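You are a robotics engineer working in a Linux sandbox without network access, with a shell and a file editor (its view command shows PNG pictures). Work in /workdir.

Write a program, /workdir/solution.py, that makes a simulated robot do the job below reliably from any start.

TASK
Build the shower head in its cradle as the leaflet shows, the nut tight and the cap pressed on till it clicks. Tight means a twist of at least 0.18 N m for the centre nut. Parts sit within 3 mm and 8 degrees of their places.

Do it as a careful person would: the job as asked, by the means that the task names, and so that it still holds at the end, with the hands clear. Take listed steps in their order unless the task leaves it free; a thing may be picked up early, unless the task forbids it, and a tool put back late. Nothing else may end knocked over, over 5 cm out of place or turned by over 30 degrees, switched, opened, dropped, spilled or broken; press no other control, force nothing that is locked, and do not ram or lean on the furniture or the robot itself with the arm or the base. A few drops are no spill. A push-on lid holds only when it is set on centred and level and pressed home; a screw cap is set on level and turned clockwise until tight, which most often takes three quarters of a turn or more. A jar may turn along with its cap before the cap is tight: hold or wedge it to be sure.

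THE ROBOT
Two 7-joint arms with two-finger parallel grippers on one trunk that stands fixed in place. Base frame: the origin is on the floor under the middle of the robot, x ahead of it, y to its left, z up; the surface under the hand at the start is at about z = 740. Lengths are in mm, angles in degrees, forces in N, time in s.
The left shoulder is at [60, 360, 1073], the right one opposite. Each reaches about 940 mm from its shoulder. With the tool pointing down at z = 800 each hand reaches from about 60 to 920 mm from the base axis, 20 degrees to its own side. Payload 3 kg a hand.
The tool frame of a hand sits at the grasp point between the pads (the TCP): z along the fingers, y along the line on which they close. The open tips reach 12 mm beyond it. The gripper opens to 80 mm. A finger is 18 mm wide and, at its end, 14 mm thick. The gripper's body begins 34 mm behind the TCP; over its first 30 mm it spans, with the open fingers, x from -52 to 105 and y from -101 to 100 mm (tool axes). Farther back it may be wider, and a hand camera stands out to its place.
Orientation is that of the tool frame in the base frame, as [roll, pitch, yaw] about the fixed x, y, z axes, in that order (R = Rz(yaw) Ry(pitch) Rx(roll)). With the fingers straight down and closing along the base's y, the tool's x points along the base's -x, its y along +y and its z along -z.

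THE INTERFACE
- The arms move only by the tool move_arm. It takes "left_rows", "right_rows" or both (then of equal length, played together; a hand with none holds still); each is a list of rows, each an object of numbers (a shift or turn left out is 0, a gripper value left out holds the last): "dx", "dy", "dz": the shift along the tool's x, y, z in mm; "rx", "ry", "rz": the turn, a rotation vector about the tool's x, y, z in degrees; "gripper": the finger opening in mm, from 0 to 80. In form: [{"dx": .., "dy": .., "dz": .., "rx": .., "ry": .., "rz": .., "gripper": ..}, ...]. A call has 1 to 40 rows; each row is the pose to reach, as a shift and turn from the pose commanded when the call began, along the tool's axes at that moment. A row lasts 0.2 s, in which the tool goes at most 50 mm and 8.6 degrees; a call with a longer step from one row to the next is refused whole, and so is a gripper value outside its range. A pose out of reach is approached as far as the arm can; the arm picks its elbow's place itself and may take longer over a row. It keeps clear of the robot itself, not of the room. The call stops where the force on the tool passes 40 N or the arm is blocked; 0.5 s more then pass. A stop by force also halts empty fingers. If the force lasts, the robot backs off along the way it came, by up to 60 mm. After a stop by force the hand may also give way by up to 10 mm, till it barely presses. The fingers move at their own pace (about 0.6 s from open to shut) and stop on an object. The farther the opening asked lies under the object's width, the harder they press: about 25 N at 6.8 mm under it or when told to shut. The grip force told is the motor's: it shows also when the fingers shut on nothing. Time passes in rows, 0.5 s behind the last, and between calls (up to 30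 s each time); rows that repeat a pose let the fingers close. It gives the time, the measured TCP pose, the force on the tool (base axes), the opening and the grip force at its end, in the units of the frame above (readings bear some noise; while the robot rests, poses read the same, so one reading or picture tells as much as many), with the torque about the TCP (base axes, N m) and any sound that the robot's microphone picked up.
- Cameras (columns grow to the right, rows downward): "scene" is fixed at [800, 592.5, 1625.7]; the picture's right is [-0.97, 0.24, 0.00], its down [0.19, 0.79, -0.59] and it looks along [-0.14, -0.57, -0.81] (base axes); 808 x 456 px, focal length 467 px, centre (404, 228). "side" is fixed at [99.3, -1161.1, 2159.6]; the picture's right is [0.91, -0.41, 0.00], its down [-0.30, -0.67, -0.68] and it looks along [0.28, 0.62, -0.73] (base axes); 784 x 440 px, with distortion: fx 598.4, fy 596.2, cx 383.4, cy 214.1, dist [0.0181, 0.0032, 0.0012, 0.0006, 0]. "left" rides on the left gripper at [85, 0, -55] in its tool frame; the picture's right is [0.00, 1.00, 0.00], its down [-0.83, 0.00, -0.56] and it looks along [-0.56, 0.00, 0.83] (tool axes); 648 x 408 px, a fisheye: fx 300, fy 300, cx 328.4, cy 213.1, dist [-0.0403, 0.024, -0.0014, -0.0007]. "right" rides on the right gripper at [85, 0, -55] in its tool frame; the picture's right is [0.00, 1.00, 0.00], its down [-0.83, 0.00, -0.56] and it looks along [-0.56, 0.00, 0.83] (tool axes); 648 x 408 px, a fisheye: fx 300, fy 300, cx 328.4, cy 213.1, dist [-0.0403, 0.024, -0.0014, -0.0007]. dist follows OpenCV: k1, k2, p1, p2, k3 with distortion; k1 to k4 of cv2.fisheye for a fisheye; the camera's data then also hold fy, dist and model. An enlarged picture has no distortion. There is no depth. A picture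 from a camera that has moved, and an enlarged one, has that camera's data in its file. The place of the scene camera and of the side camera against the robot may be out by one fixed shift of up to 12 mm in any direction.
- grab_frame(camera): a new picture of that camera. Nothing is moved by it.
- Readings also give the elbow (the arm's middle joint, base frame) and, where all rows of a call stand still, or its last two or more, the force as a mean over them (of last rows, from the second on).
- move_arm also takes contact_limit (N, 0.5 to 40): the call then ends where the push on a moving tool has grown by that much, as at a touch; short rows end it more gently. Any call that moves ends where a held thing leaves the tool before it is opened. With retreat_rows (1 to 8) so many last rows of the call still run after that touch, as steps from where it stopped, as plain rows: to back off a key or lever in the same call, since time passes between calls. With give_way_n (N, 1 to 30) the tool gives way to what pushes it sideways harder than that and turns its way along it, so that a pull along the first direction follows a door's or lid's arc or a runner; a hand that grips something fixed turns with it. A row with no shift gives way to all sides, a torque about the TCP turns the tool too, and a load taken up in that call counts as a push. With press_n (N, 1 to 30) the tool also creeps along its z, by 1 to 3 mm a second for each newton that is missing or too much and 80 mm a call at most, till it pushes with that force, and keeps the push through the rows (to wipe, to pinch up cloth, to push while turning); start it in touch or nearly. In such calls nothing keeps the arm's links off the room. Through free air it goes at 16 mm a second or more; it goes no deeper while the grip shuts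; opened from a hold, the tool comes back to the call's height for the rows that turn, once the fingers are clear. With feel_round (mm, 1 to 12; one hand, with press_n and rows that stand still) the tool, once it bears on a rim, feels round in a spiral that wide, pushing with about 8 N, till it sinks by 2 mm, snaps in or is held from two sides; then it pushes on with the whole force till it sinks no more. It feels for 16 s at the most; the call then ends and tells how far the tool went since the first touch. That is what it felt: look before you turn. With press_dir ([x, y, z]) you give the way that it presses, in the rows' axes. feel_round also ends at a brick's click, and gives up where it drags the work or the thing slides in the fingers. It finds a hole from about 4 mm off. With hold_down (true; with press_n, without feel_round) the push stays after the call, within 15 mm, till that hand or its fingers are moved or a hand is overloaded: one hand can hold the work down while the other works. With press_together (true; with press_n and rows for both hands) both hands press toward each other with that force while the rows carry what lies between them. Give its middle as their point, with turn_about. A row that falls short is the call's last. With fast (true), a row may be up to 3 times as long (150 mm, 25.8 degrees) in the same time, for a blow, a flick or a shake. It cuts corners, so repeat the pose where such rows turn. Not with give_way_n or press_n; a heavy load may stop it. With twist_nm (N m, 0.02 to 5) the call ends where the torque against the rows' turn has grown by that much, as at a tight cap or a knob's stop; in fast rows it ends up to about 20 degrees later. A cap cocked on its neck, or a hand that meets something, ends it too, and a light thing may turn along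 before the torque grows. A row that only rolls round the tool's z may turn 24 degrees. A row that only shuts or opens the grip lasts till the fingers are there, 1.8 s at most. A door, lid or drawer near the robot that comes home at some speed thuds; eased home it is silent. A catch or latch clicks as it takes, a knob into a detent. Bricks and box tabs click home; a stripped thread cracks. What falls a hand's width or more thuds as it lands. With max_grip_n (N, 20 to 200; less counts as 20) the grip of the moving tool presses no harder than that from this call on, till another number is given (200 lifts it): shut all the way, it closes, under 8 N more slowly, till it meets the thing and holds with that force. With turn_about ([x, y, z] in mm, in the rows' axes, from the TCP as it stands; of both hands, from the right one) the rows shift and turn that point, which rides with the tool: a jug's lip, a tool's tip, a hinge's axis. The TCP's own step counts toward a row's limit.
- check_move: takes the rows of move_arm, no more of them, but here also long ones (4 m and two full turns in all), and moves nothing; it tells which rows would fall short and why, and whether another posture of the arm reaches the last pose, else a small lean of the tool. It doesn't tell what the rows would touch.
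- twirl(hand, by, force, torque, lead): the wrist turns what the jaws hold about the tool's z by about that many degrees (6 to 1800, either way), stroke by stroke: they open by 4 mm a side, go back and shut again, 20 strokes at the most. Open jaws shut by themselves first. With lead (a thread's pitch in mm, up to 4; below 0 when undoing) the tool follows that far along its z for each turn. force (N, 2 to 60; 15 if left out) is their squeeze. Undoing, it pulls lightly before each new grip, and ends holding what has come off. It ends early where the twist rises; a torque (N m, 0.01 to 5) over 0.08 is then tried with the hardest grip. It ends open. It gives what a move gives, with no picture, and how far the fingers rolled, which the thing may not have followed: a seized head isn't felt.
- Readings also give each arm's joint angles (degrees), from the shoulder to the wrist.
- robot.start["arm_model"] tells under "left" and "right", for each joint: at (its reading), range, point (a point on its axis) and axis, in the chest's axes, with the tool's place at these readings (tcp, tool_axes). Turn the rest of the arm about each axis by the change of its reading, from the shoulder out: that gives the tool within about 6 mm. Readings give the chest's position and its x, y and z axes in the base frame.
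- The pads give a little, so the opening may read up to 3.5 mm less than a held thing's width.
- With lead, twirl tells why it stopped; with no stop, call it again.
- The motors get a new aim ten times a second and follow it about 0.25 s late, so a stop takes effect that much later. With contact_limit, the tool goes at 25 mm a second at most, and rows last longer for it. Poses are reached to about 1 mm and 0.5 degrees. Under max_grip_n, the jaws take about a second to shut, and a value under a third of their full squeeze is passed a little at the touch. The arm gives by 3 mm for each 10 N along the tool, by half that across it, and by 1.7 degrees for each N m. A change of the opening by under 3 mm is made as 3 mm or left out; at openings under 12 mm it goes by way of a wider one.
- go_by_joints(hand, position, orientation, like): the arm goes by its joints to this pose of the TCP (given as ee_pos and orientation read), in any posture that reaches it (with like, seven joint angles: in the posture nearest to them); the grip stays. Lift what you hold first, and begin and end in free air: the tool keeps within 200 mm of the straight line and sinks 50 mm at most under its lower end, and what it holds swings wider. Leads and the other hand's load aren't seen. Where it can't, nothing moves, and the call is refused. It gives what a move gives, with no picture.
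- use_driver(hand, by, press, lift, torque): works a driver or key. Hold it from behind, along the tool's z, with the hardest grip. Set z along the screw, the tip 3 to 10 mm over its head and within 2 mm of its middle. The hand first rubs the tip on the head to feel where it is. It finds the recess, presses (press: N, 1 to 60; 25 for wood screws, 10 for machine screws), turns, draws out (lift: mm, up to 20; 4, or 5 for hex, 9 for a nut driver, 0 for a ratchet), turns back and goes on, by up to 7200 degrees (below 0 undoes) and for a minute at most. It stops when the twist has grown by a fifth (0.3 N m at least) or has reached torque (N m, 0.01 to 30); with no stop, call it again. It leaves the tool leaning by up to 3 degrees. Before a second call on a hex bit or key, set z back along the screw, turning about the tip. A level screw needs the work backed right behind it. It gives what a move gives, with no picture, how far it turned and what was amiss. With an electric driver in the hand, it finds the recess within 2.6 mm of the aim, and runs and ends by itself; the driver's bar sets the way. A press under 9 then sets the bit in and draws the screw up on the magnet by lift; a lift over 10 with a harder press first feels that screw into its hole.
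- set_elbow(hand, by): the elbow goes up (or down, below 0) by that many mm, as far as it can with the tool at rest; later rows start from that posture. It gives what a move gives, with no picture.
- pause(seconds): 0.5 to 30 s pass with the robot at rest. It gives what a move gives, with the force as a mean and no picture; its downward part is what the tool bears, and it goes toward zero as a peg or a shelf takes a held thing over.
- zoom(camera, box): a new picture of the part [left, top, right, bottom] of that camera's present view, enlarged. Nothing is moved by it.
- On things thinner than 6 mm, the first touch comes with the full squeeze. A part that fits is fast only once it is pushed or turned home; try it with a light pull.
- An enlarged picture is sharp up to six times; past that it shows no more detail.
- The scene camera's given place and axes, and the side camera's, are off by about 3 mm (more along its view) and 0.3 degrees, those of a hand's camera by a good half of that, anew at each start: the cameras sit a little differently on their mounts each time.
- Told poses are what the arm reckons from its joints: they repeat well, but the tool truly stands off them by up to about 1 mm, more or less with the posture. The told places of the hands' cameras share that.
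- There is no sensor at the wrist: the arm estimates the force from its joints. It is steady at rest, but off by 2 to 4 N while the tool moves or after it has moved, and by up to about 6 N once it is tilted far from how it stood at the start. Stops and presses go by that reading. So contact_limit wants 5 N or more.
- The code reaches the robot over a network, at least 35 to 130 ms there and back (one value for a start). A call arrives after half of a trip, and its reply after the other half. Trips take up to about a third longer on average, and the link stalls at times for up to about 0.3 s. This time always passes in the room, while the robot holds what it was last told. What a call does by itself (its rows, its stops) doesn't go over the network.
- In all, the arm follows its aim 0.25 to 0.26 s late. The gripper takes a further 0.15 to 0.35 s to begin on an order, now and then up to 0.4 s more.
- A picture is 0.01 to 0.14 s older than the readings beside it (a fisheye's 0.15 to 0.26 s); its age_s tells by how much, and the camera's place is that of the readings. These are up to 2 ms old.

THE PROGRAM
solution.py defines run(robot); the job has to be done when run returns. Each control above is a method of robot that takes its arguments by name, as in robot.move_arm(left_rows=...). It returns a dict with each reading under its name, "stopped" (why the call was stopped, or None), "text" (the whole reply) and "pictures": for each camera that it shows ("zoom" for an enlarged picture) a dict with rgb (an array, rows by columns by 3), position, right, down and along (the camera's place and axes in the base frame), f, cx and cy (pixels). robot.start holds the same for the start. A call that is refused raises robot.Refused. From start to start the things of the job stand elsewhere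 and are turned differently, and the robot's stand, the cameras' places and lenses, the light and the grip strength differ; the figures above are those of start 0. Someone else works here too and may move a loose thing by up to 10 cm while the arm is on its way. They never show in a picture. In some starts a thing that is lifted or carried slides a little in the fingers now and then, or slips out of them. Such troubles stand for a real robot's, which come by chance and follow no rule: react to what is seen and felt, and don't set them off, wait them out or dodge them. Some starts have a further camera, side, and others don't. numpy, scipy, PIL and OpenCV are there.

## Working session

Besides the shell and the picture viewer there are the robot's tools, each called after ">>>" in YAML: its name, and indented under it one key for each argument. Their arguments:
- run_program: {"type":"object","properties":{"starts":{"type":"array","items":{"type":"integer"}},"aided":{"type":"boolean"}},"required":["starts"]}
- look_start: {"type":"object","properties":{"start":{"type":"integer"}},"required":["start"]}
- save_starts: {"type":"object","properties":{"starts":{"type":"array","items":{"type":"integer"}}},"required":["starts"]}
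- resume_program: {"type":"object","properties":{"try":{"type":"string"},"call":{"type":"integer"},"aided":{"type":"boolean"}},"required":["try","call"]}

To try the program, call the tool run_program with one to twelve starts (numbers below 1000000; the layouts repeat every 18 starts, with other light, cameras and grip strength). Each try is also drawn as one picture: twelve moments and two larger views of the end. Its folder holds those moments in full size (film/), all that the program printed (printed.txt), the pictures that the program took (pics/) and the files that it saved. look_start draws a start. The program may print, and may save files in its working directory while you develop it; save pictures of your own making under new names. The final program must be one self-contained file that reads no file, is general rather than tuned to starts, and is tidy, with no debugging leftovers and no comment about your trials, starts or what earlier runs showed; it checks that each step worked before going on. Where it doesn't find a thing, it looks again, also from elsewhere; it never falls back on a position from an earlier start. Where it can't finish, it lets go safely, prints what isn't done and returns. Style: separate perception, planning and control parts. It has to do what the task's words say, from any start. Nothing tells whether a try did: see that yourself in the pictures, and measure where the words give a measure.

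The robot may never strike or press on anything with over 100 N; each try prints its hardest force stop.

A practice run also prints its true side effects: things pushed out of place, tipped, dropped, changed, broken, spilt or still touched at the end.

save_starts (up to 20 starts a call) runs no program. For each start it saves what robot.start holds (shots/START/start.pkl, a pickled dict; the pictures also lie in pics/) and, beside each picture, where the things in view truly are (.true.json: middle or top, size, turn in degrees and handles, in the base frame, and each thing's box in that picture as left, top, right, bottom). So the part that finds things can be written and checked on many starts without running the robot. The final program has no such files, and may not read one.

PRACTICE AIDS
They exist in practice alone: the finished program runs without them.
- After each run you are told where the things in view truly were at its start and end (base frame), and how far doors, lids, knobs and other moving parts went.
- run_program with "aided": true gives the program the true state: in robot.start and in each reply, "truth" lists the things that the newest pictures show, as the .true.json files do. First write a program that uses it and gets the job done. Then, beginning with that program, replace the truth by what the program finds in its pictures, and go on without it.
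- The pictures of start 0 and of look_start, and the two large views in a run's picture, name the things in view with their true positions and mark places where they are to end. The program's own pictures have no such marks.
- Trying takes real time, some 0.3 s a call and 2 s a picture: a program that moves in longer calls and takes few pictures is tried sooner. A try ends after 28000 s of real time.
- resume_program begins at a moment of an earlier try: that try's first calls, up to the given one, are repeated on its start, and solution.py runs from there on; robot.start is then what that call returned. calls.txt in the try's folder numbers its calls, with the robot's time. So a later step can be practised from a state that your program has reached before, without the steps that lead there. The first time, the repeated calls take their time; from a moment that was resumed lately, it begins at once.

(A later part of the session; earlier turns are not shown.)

View /workdir/view/a.png

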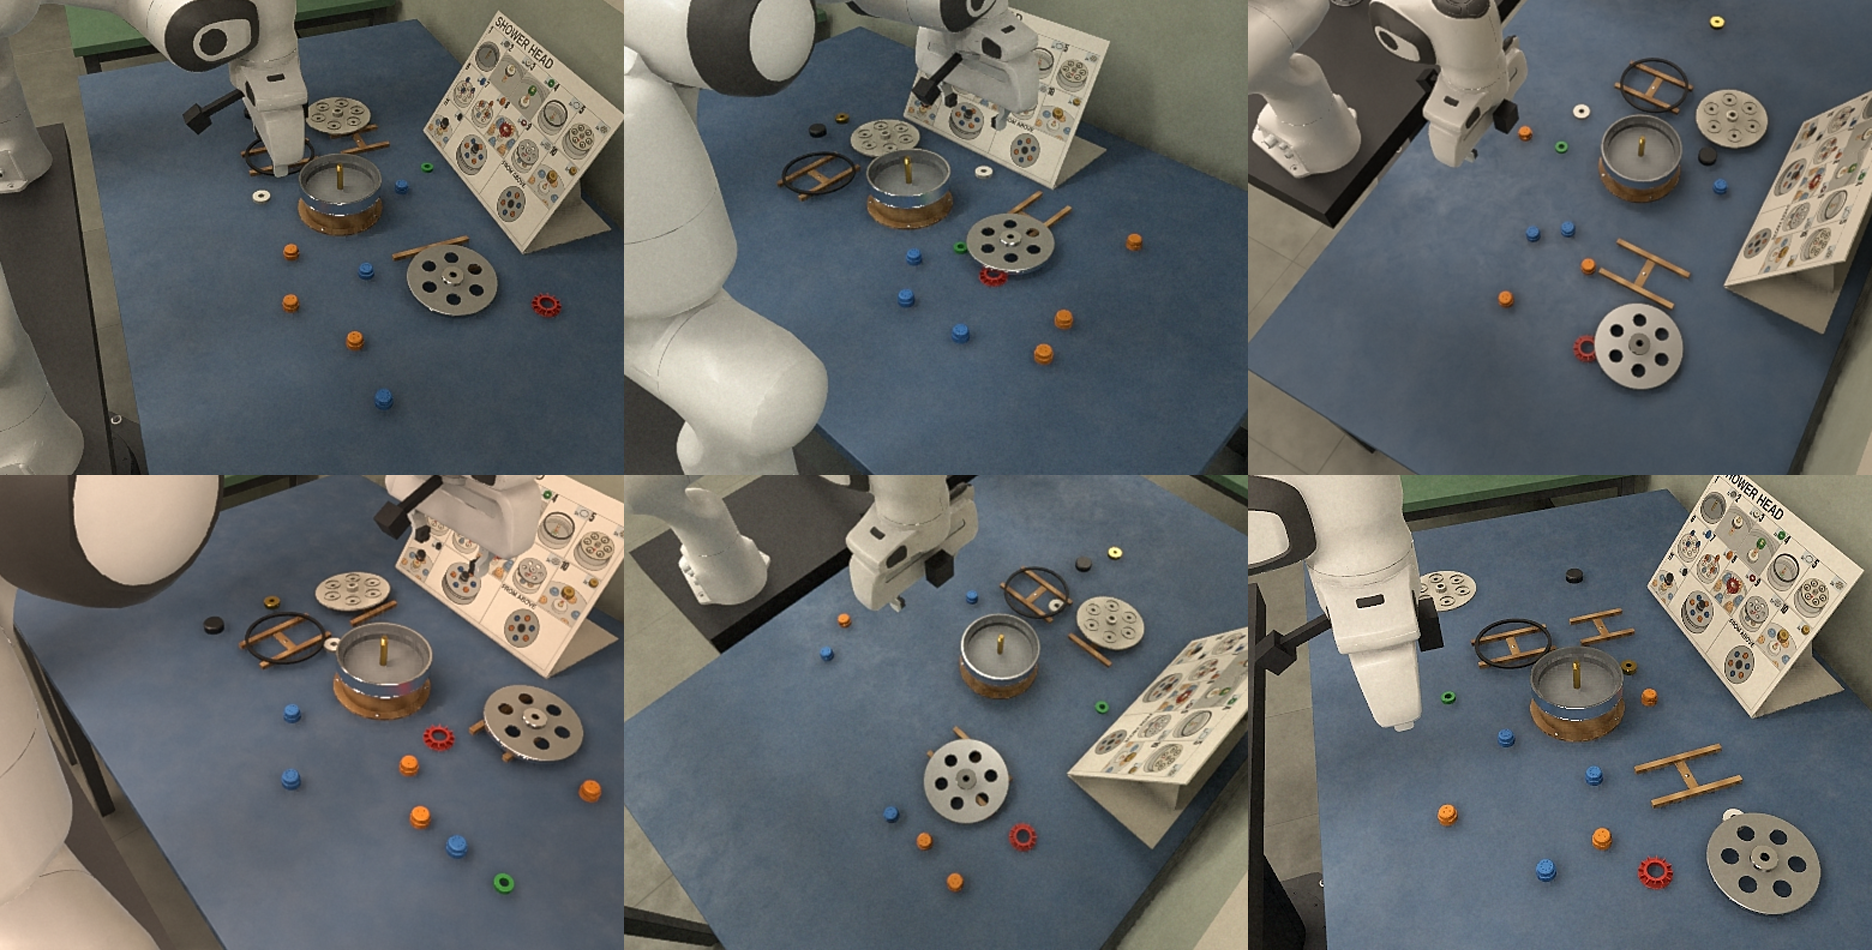

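```bash
cd /workdir && sed -n 1,60p dev/e3.py | cut -c1-260; grep -v "^      R" runs/015_start0/log.txt | cut -c1-230 | sed -E 's/\[180[^]]*\]//' | head -70
```

```text
NAMES={'white strainer':STRAINER,'flow limiter':LIMITER,'rubber seal':SEAL,'pod carrier':CARRIER,'rain pod':RAIN_POD,'mist pod':MIST_POD,'pulse turbine':TURBINE,'spray face':FACE,'centre nut':NUT,'trim cap':CAP,'shower housing':HOUSING}
TIP={STRAINER:3,LIMITER:2.5,SEAL:2.6,CARRIER:5.5,RAIN_POD:11.5,MIST_POD:11.5,TURBINE:3.5,FACE:11.5,NUT:2.5,CAP:4}
def local_grasp(model,yaw,lean,side=1):
    R=pointing(0,lean); c,s=math.cos(math.radians(lean)),abs(math.sin(math.radians(lean)))
    tip=max(TIP[model]-(9*c-4*s)*s/c, model.grip[1]+1.2)
    p=np.array([0,side*model.grip[0] if model is SEAL else 0,tip+4*c+9*s])
    return upright([0,0,0],yaw)@pose(p-8*R[:,2],R)
def width(m): return 6.7 if m is SEAL else 2*m.grip[0]
def viewpoint(hand,point,yaw,lean,dist):
    R=pointing(yaw,lean); return pose(point-R@apply(hand.mount,[0,0,dist]),R)
def locate(hand,thing,spread,blockers=(),axes=np.eye(3)):
    v=hand.zoom(thing.middle,thing.model.radius*1.1+2.5*max(spread[:3])+(10 if thing.model is HOUSING else 0))
    return EdgeFit(v,thing,spread,[hand.gripper,*blockers],axes).solve()
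def park(h): h.move(pose([400,h.arm.side*400,1020],pointing(0)))
def cal(h,housing):
    c=housing.pose[:3,3]+RIM*UP; n=h.arm.neutral_yaw(c); b=h.arm.bearing(c)-90*h.arm.side; S=[]
    s=h.arm.side
    for yaw,lean,d in((n+80*s,0,260),(n+100*s,0,190),(n,0,190),(b,20,205),(b,-22,175),(n-100*s,0,190)):
        T=viewpoint(h,c,yaw,lean,d)
        if not h.arm.reaches(T): log('skip',yaw,lean); continue
        h.move(T,rest=2); f=locate(h,housing,[5,5,5,.3,.3,0])
        S.append((h.pose,inverse(h.pose@h.mount)@f.pose))
    m0=h.mount; h.mount,P,w=calibrate(h.mount,S); log('CAL',h.name,(inverse(m0)@h.mount)[:3,3],turn_vector((inverse(m0)@h.mount)[:3,:3]),P[:3,3],w)
    return P
def tr(robot,hand,name):
    robot.grab_frame(camera='scene')
    log('   TRUTH',[(t['name'],t['centre'],t['foot_top_z'],t['tilt'],t['yaw']) for t in robot.truth if t['name'] in name])
def shot(hand,point,r,name):
    v=hand.zoom(point,r); cv2.imwrite(name+'.jpg',cv2.rotate((255*(v.rgb[...,::-1]/255.)**.7).astype(np.uint8),cv2.ROTATE_180))

def hands0(robot):
    L,R=Hand(robot,'left'),Hand(robot,'right')
    R.mount=R.mount@pose([-1.78,.91,1.64],turn([-.14,0,-.05])); L.mount=L.mount@pose([.69,.07,-5.56],turn([-.03,.1,-.03]))
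    return L,R

def experiment(robot):
    L,R=hands0(robot); h=L; m=SEAL
    R.move(pose([450,-100,950],pointing(60,0)))
    th=Thing(SEAL,pose([585,195,750]))
    for k,(tip,force) in enumerate(((2.6,20),(2.6,60),(1.0,20),(1.0,60),(-1.5,40))):
        log('=====',tip,force)
        loc=raised(local_grasp(m,0,0,1),tip-2.6); g=th.pose@loc
        h.move(raised(g,95),opening=80,rest=2)
        th.pose=pose([*locate(h,th,[5,5,1,.5,.5,0]).pose[:2,3],750.2]); g=th.pose@loc
        h.move(raised(g,12),opening=16,rest=3); h.move(g,step=4,contact_limit=10)
        held=Thing(m,inverse(h.pose)@th.pose); log('tip at',held.pose[2,3]-12)
        h.follow([h.pose]*2,opening=0,max_grip_n=force); h.follow([h.pose]*2)
        g=h.pose
        def inhand():
            v=h.look(); f=EdgeFit(v,Thing(m,h.pose@held.pose),[1.5,1,3,3,3,0],[h.gripper],h.pose[:3,:3]).solve(); new=inverse(h.pose)@f.pose
            log('   inhand',new[:3,3],'change',new[:3,3]-held.pose[:3,3],turn_vector(new[:3,:3]@held.pose[:3,:3].T)); held.pose=new
        inhand()
        h.move(raised(g,8),step=2,rest=2); inhand()
        h.move(raised(g,25),step=4,rest=2); inhand(); shot(h,apply(h.pose,[0,0,8]),22,'l%d'%k)
        h._read(robot.pause(seconds=8)); inhand()
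        h.move(raised(g,10),step=4,rest=2); h.move(raised(g,50),step=20,rest=2); inhand()
        h.move(raised(g,1),step=6); h.set_opening(16); h.move(raised(g,20))
#1 t=539.5 L  n=5 g=  -> [650.0, -0.1, 853.5] [-179.7, -0.5, 4.7] F[1.8, 0.9, 0.4] T[-0.06, 0.16, 0.14] w=45.3 gf=0.1 
#2 t=542.8 L  n=14 g=  -> [649.2, -1.2, 850.2] [179.7, -0.1, 93.9] F[1.4, 0.4, 1.9] T[-0.06, -0.01, -0.04] w=45.3 gf=0.0 
#3 t=546.0 R  n=13 g=0.0  -> [589.1, -164.7, 958.4] [-180.0, 57.9, -110.1] F[-2.5, -2.6, -2.3] T[0.31, -0.37, -0.27] w=0.0 gf=19.4 
#4 t=547.4 R  n=4 g=  -> [610.5, -109.1, 849.5] [-180.0, 58.1, -109.9] F[-2.5, -1.0, -1.7] T[0.28, -0.16, -0.17] w=0.0 gf=19.7 
#5 t=549.2 R  n=6 g=  -> [624.5, -71.5, 844.9] [179.9, 58.0, -110.0] F[-1.8, -1.0, -2.0] T[0.3, -0.27, -0.21] w=0.0 gf=19.4 
#6 t=551.8 R  n=10 g= {'press_n': 15, 'press_dir': [0.848, 0.0, 0.53], 'hold_down': True} -> [624.6, -70.7, 839.5] [-179.7, 58.4, -109.6] F[-2.0, -0.4, 13.7] T[0.35, -0.25, -0.11] w=0.0 gf=19.2 
   vs [0.79 0.66 0.51]
      nut [649.0, 1.0, 841.0] -109.0 housing [649.0, 1.0, 796.0] -162.0 rel 53.0
#9 t=553.6 L  n=3 g=0 {'max_grip_n': 200} -> [649.0, -0.9, 850.2] [179.8, 0.0, 93.8] F[3.2, 0.8, 0.5] T[-0.17, -0.09, 0.19] w=28.8 gf=25.0 
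#10 t=554.8 L  n=3 g=  -> [648.9, -0.6, 850.2] [179.8, 0.0, 90.9] F[2.5, 2.0, 2.2] T[-0.29, 0.11, -0.11] w=28.8 gf=24.5 
#11 t=556.0 L  n=3 g=  -> [648.9, -0.8, 850.2] [179.8, -0.1, 88.0] F[3.8, 2.8, -0.1] T[-0.2, 0.26, 0.1] w=28.5 gf=23.9 
      nut [649.0, 1.0, 841.0] -109.0 housing [649.0, 1.0, 796.0] -162.0 rel 53.0
#13 t=557.3 L  n=3 g=  -> [648.8, -0.8, 850.2] [179.8, -0.1, 85.1] F[4.2, 0.9, 0.6] T[-0.07, 0.29, 0.26] w=28.5 gf=23.7 
#14 t=558.5 L  n=3 g=  -> [648.8, -0.6, 850.2] [179.7, -0.1, 82.3] F[4.1, 1.1, 1.0] T[-0.2, 0.04, 0.39] w=28.5 gf=23.7 
      nut [649.0, 1.0, 841.0] -111.0 housing [649.0, 1.0, 796.0] -162.0 rel 51.0
#16 t=559.8 L  n=3 g=  -> [648.8, -0.3, 850.2] [179.7, -0.1, 79.2] F[3.3, 1.7, 1.1] T[-0.01, 0.32, 0.18] w=28.5 gf=24.1 
#17 t=561.0 L  n=3 g=  -> [648.7, -0.8, 850.2] [179.7, -0.1, 76.2] F[2.6, 0.4, 1.5] T[-0.02, 0.4, 0.16] w=28.8 gf=24.9 
      nut [649.0, 1.0, 841.0] -112.0 housing [649.0, 1.0, 796.0] -162.0 rel 50.0
#19 t=562.3 L  n=3 g=  -> [648.9, -0.8, 850.2] [179.7, -0.1, 73.4] F[2.3, -0.1, 2.0] T[-0.07, -0.03, 0.36] w=29.1 gf=25.3 
#20 t=563.5 L  n=3 g=  -> [648.9, -0.8, 850.2] [179.7, -0.1, 70.1] F[2.6, 1.0, 0.8] T[-0.05, 0.23, 0.23] w=29.1 gf=24.7 
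      nut [649.0, 1.0, 841.0] -113.0 housing [649.0, 1.0, 796.0] -162.0 rel 49.0
#22 t=564.8 L  n=3 g=  -> [648.9, -0.7, 850.2] [179.7, -0.1, 67.0] F[1.8, -0.7, 1.2] T[-0.01, -0.18, 0.13] w=29.1 gf=25.0 
#23 t=566.0 L  n=3 g=  -> [648.8, -0.7, 850.2] [179.7, -0.1, 64.0] F[2.4, 1.1, 0.8] T[-0.24, -0.13, -0.05] w=29.1 gf=25.0 
      nut [649.0, 1.0, 841.0] -113.0 housing [649.0, 1.0, 796.0] -162.0 rel 49.0
#25 t=567.3 L  n=3 g=  -> [648.7, -0.7, 850.2] [179.7, -0.1, 61.0] F[3.3, 0.7, 1.5] T[-0.13, 0.21, -0.01] w=29.1 gf=25.0 
#26 t=568.5 L  n=3 g=  -> [648.3, -0.8, 850.2] [179.8, -0.1, 57.8] F[0.3, 1.8, 1.5] T[-0.04, 0.25, 0.12] w=28.8 gf=24.5 
      nut [649.0, 1.0, 841.0] -113.0 housing [649.0, 1.0, 796.0] -162.0 rel 49.0
#28 t=569.8 L  n=3 g=  -> [648.0, -1.1, 850.1] [-180.0, -0.1, 54.7] F[-0.4, 2.2, 0.1] T[-0.08, 0.04, 0.18] w=28.5 gf=24.0 
#29 t=571.0 L  n=3 g=  -> [648.1, -1.2, 850.1] [-180.0, -0.1, 52.1] F[0.0, 0.2, 1.1] T[0.01, 0.05, 0.17] w=28.5 gf=23.6 
      nut [650.0, 1.0, 841.0] -113.0 housing [650.0, 1.0, 796.0] -162.0 rel 49.0
#31 t=572.3 L  n=3 g=  -> [648.7, -1.1, 850.1]  F[4.4, 1.5, 0.9] T[-0.2, 0.21, 0.17] w=28.5 gf=23.6 
#32 t=573.5 L  n=3 g=  -> [648.4, -1.3, 850.1] [179.9, -0.2, 46.1] F[4.1, 1.1, 1.1] T[-0.27, 0.19, 0.37] w=28.8 gf=25.0 
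      nut [650.0, 0.0, 841.0] -114.0 housing [650.0, 0.0, 796.0] -163.0 rel 49.0
#34 t=574.9 L  n=2 g=38  -> [648.9, -0.8, 849.5] [179.9, -0.2, 45.7] F[2.1, 1.3, 1.2] T[-0.2, 0.19, 0.2] w=37.8 gf=0.1 
#35 t=576.3 L  n=4 g=  -> [648.6, -1.5, 850.6] [179.8, -0.2, 93.8] F[1.8, 1.3, 0.6] T[-0.15, 0.13, 0.04] w=37.8 gf=0.1 
      nut [650.0, 0.0, 841.0] -114.0 housing [650.0, 0.0, 796.0] -163.0 rel 49.0
#37 t=578.0 L  n=3 g=0 {'max_grip_n': 200} -> [649.2, 0.0, 849.6] [179.9, -0.2, 93.8] F[2.9, 3.4, 0.0] T[-0.02, 0.3, 0.25] w=29.1 gf=25.2 
#38 t=579.2 L  n=3 g=  -> [649.0, -0.7, 849.6] [179.8, -0.3, 90.9] F[3.3, 3.3, 0.0] T[-0.24, 0.22, 0.16] w=29.1 gf=24.9 
#39 t=580.4 L  n=3 g=  -> [648.9, -0.8, 849.6] [179.8, -0.2, 87.9] F[3.2, 1.6, 0.5] T[-0.18, 0.2, 0.1] w=28.8 gf=25.3 
      nut [649.0, 1.0, 841.0] -113.0 housing [649.0, 1.0, 796.0] -162.0 rel 49.0
#41 t=581.7 L  n=3 g=  -> [648.9, -0.5, 849.6] [179.8, -0.2, 84.6] F[3.6, 0.9, 0.7] T[-0.13, 0.08, -0.04] w=28.5 gf=24.9 
#42 t=582.9 L  n=3 g=  -> [648.8, -1.1, 849.6] [179.8, -0.3, 82.1] F[3.9, 1.4, 0.1] T[-0.18, -0.06, 0.36] w=28.5 gf=25.6 
      nut [649.0, 1.0, 841.0] -113.0 housing [649.0, 1.0, 796.0] -162.0 rel 49.0
#44 t=584.1 L  n=3 g=  -> [648.8, -0.8, 849.6] [179.8, -0.3, 79.3] F[4.0, 2.2, 0.5] T[-0.44, 0.13, 0.34] w=28.5 gf=24.6 
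#45 t=585.3 L  n=3 g=  -> [648.8, -0.6, 849.6] [179.8, -0.3, 76.3] F[4.3, 1.8, 0.9] T[-0.02, 0.27, 0.1] w=28.8 gf=25.1 
      nut [649.0, 1.0, 841.0] -114.0 housing [649.0, 1.0, 796.0] -162.0 rel 48.0
#47 t=586.6 L  n=3 g=  -> [648.7, -0.8, 849.6] [179.8, -0.3, 73.3] F[3.8, 3.0, 0.0] T[-0.31, 0.04, 0.3] w=29.1 gf=25.2 
#48 t=587.8 L  n=3 g=  -> [648.6, -0.9, 849.6] [179.8, -0.3, 70.2] F[3.8, 1.8, 1.2] T[-0.18, 0.3, 0.18] w=29.1 gf=24.9 
      nut [650.0, 1.0, 841.0] -114.0 housing [650.0, 1.0, 796.0] -162.0 rel 48.0
#50 t=589.1 L  n=3 g=  -> [648.6, -0.7, 849.7] [179.7, -0.3, 67.1] F[3.2, 1.9, 1.6] T[-0.13, 0.23, 0.14] w=29.1 gf=25.3 
#51 t=590.4 L  n=3 g=  -> [648.6, -0.7, 849.7] [179.7, -0.3, 63.9] F[2.9, 0.4, 1.6] T[-0.24, 0.01, 0.06] w=29.1 gf=25.3 
      nut [650.0, 1.0, 841.0] -114.0 housing [650.0, 1.0, 796.0] -162.0 rel 48.0
#53 t=591.7 L  n=3 g=  -> [648.5, -0.7, 849.7] [179.7, -0.3, 60.9] F[3.2, 0.6, 0.1] T[-0.12, 0.1, 0.0] w=29.1 gf=25.1 
#54 t=592.9 L  n=3 g=  -> [648.7, -0.6, 849.8] [179.7, -0.3, 57.7] F[1.6, 0.3, 1.2] T[0.0, -0.08, 0.11] w=28.8 gf=24.7 
      nut [649.0, 1.0, 841.0] -114.0 housing [649.0, 1.0, 796.0] -162.0 rel 48.0
#56 t=594.2 L  n=3 g=  -> [648.7, -0.6, 849.8] [179.8, -0.3, 54.9] F[-2.2, 2.0, 0.9] T[0.0, 0.0, 0.0] w=28.5 gf=24.8 
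#57 t=595.4 L  n=3 g=  -> [648.3, -1.1, 849.8]  F[-1.8, 1.7, 1.1] T[-0.16, -0.17, 0.15] w=28.5 gf=24.9 
      nut [650.0, 1.0, 841.0] -114.0 housing [650.0, 1.0, 796.0] -162.0 rel 48.0
#59 t=596.6 L  n=3 g=  -> [648.8, -1.6, 849.8]  F[2.7, -0.3, 1.2] T[0.03, -0.1, 0.4] w=28.5 gf=24.9 
#60 t=597.8 L  n=3 g=  -> [648.6, -1.6, 849.8] [-180.0, -0.3, 46.5] F[1.6, -0.1, 0.5] T[-0.26, -0.08, 0.39] w=28.5 gf=24.3 
      nut [650.0, 0.0, 841.0] -115.0 housing [650.0, 0.0, 796.0] -163.0 rel 48.0
#62 t=599.1 L  n=2 g=38  -> [648.4, -1.5, 850.1] [179.9, -0.3, 45.7] F[0.6, 0.7, 0.9] T[-0.17, 0.06, 0.06] w=38.8 gf=0.0 
#63 t=600.5 L  n=4 g=  -> [649.0, -1.3, 849.8] [179.9, -0.3, 93.9] F[2.7, 0.4, 1.1] T[-0.03, 0.24, 0.24] w=38.8 gf=0.0 
      nut [650.0, 0.0, 841.0] -115.0 housing [650.0, 0.0, 796.0] -163.0 rel 48.0
```

```bash
cd /workdir && cat runs/015_start0/printed.txt | head; ls runs/015_start0 runs/011_start0 | head -80; grep -n "nut\|cap" runs/011_start0/log.txt | cut -c1-200 | head -30; tail -22 runs/011_start0/log.txt | cut -c1-330
```

```text
runs/011_start0:
calls.txt
film
film.png
fits
log.txt
pics
printed.txt
s00a.jpg
s00b.jpg
s00c.jpg
s01a.jpg
s01b.jpg
s01c.jpg
s02a.jpg
s02b.jpg
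s02c.jpg
s03a.jpg
s03b.jpg
s03c.jpg
s04a.jpg
s04b.jpg
s04c.jpg
s05a.jpg
s05b.jpg
s05c.jpg
s06a.jpg
s06b.jpg
s06c.jpg
s07a.jpg
s07b.jpg
s07c.jpg
s08a.jpg
s08b.jpg
s08c.jpg
s09a.jpg
s09b.jpg
s09c.jpg
s10a.jpg
s10b.jpg
s10c.jpg
s11a.jpg
s11b.jpg
s11c.jpg
s12a.jpg
s12b.jpg
s12c.jpg
s12t.jpg
s13a.jpg
s13b.jpg
s13c.jpg
solution.py

runs/015_start0:
calls.txt
film
film.png
log.txt
pics
printed.txt
sc.png
solution.py
365:===== 12 centre nut
370:   fit60 #308 centre nut [480.48  68.63 740.02] tilt 0.1 yaw 51.0 sup 0.93 n 130 (moved [-0.52 -0.37  0.02])
377:   fit61 #315 centre nut [479.46  68.73 916.  ] tilt 0.2 yaw 51.0 sup 0.98 n 104 (moved [-0.62  0.2  -0.22])
382:   fit62 #318 centre nut [649.34  -0.36 851.53] tilt 0.2 yaw 59.9 sup 0.95 n 104 (moved [ 0.07 -0.04 -0.06])
390:   TRUTH [('centre nut', [651.0, 0.0, 847.0], [841.0, 853.0], 0, -28.0)]
393:   fit64 #329 centre nut [650.41  -0.53 841.14] tilt 0.4 yaw 60.0 sup 0.92 n 131 (moved [0.81 0.17 6.34])
395:   TRUTH [('centre nut', [651.0, 0.0, 847.0], [841.0, 853.0], 0, -28.0)]
397:===== 13 trim cap
402:   fit65 #336 trim cap [733.87 358.13 740.1 ] tilt 0.0 yaw 66.0 sup 0.74 n 169 (moved [-0.13 -0.87  0.1 ])
409:   fit66 #343 trim cap [732.03 358.19 915.47] tilt 0.6 yaw 66.0 sup 0.88 n 137 (moved [-0.84  0.56  0.67])
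414:   fit67 #346 trim cap [649.68   0.11 851.64] tilt 0.2 yaw 40.3 sup 0.86 n 137 (moved [ 0.01 -0.   -0.02])
427:   fit69 #358 trim cap [649.13   0.48 842.06] tilt 0.6 yaw 40.0 sup 0.85 n 172 (moved [-0.47  1.18  7.06])
429:   TRUTH [('trim cap', [651.0, 0.0, 849.0], [841.0, 857.0], 0, -51.0)]
   fit66 #343 trim cap [732.03 358.19 915.47] tilt 0.6 yaw 66.0 sup 0.88 n 137 (moved [-0.84  0.56  0.67])
   inhand [ 0.91 -0.14 15.44] change [ 0.88  0.51 -0.67] [-0.34  0.48 -0.  ]
place (np.float64(0.5329144422864364), 40, np.float64(0.0), array(2.))
#344 t=439.3 L  n=10 g=  -> [650.0, -1.2, 928.4] [-179.6, 0.5, 150.0] F[3.0, 0.6, 0.6] T[-0.13, 0.24, 0.13] w=36.9 gf=19.4 
#345 t=440.7 L  n=4 g=  -> [650.5, -0.1, 867.1] [-179.7, 0.3, 150.5] F[2.6, 1.4, 2.4] T[-0.11, 0.13, 0.09] w=36.9 gf=20.1 
   fit67 #346 trim cap [649.68   0.11 851.64] tilt 0.2 yaw 40.3 sup 0.86 n 137 (moved [ 0.01 -0.   -0.02])
   inhand [ 0.9  -0.14 15.45] change [-0.01  0.    0.02] [-0.05 -0.01  0.  ]
   fit68 #347 housing [650.79   0.03 741.02] tilt 0.0 yaw 0.0 sup 0.60 n 25 (moved [1.19 0.73 1.02])
#348 t=442.1 L  n=2 g=  -> [650.4, -1.3, 866.8] [-179.7, 0.3, 150.0] F[2.2, 2.2, 2.8] T[-0.03, -0.02, 0.04] w=36.9 gf=19.0 
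   err [-0.02 -0.38 -0.66]
#350 t=444.1 L  n=8 g= {'contact_limit': 7} -> [650.3, -1.0, 858.4] [-179.7, 0.3, 150.0] F[1.4, 0.9, 2.9] T[-0.05, 0.12, 0.0] w=36.9 gf=19.8 stopped in row 6 (left hand): the force on the tool changed by as much as was asked; the commanded pose now lies on the row's line, as far along as the tool got
   ended at [-0.12 -0.08  7.94]
#352 t=445.8 L  n=4 g=41.9  -> [650.4, -0.8, 858.4] [-179.2, 0.4, 150.0] F[1.0, 0.5, 2.3] T[-0.16, 0.11, 0.18] w=41.9 gf=0.0 
#353 t=447.0 L  n=3 g=  -> [650.4, -0.9, 878.2] [-179.2, 0.4, 150.0] F[1.4, 1.9, 0.6] T[-0.2, 0.04, -0.06] w=41.9 gf=0.0 
#354 t=449.4 L  n=4 g=0.0  -> [650.4, -0.8, 878.1] [-179.2, 0.4, 150.0] F[1.4, 1.7, 0.7] T[-0.2, 0.04, -0.07] w=0.0 gf=19.7 
#355 t=452.6 L  n=14 g= {'contact_limit': 30} -> [650.8, -0.5, 869.4] [-179.3, 0.3, 150.0] F[0.9, 1.3, 4.9] T[-0.22, 0.14, 0.26] w=0.0 gf=19.7 heard: snap | stopped in row 13 (left hand): the force on the tool changed by as much as was asked; the commanded pose now lies on the row's line, as far along as the tool got
#356 t=453.6 L  n=2 g=  -> [650.6, -0.2, 898.5] [-179.2, 0.4, 150.0] F[1.6, -0.3, 1.2] T[0.03, 0.03, 0.02] w=0.0 gf=19.9 
#357 t=454.8 L  n=3 g=80.0  -> [633.9, 7.6, 912.2] [179.9, -0.4, 150.1] F[1.7, 0.3, 2.1] T[0.0, 0.12, 0.17] w=80.0 gf=0.1 
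   fit69 #358 trim cap [649.13   0.48 842.06] tilt 0.6 yaw 40.0 sup 0.85 n 172 (moved [-0.47  1.18  7.06])
   final [-0.47  1.18  7.06]
   TRUTH [('trim cap', [651.0, 0.0, 849.0], [841.0, 857.0], 0, -51.0)]
#361 t=456.3 L  n=2 g=  -> [634.3, 7.4, 947.8] [179.9, -0.3, 150.1] F[1.7, -0.8, 0.0] T[0.25, 0.06, 0.13] w=80.0 gf=0.1 
```

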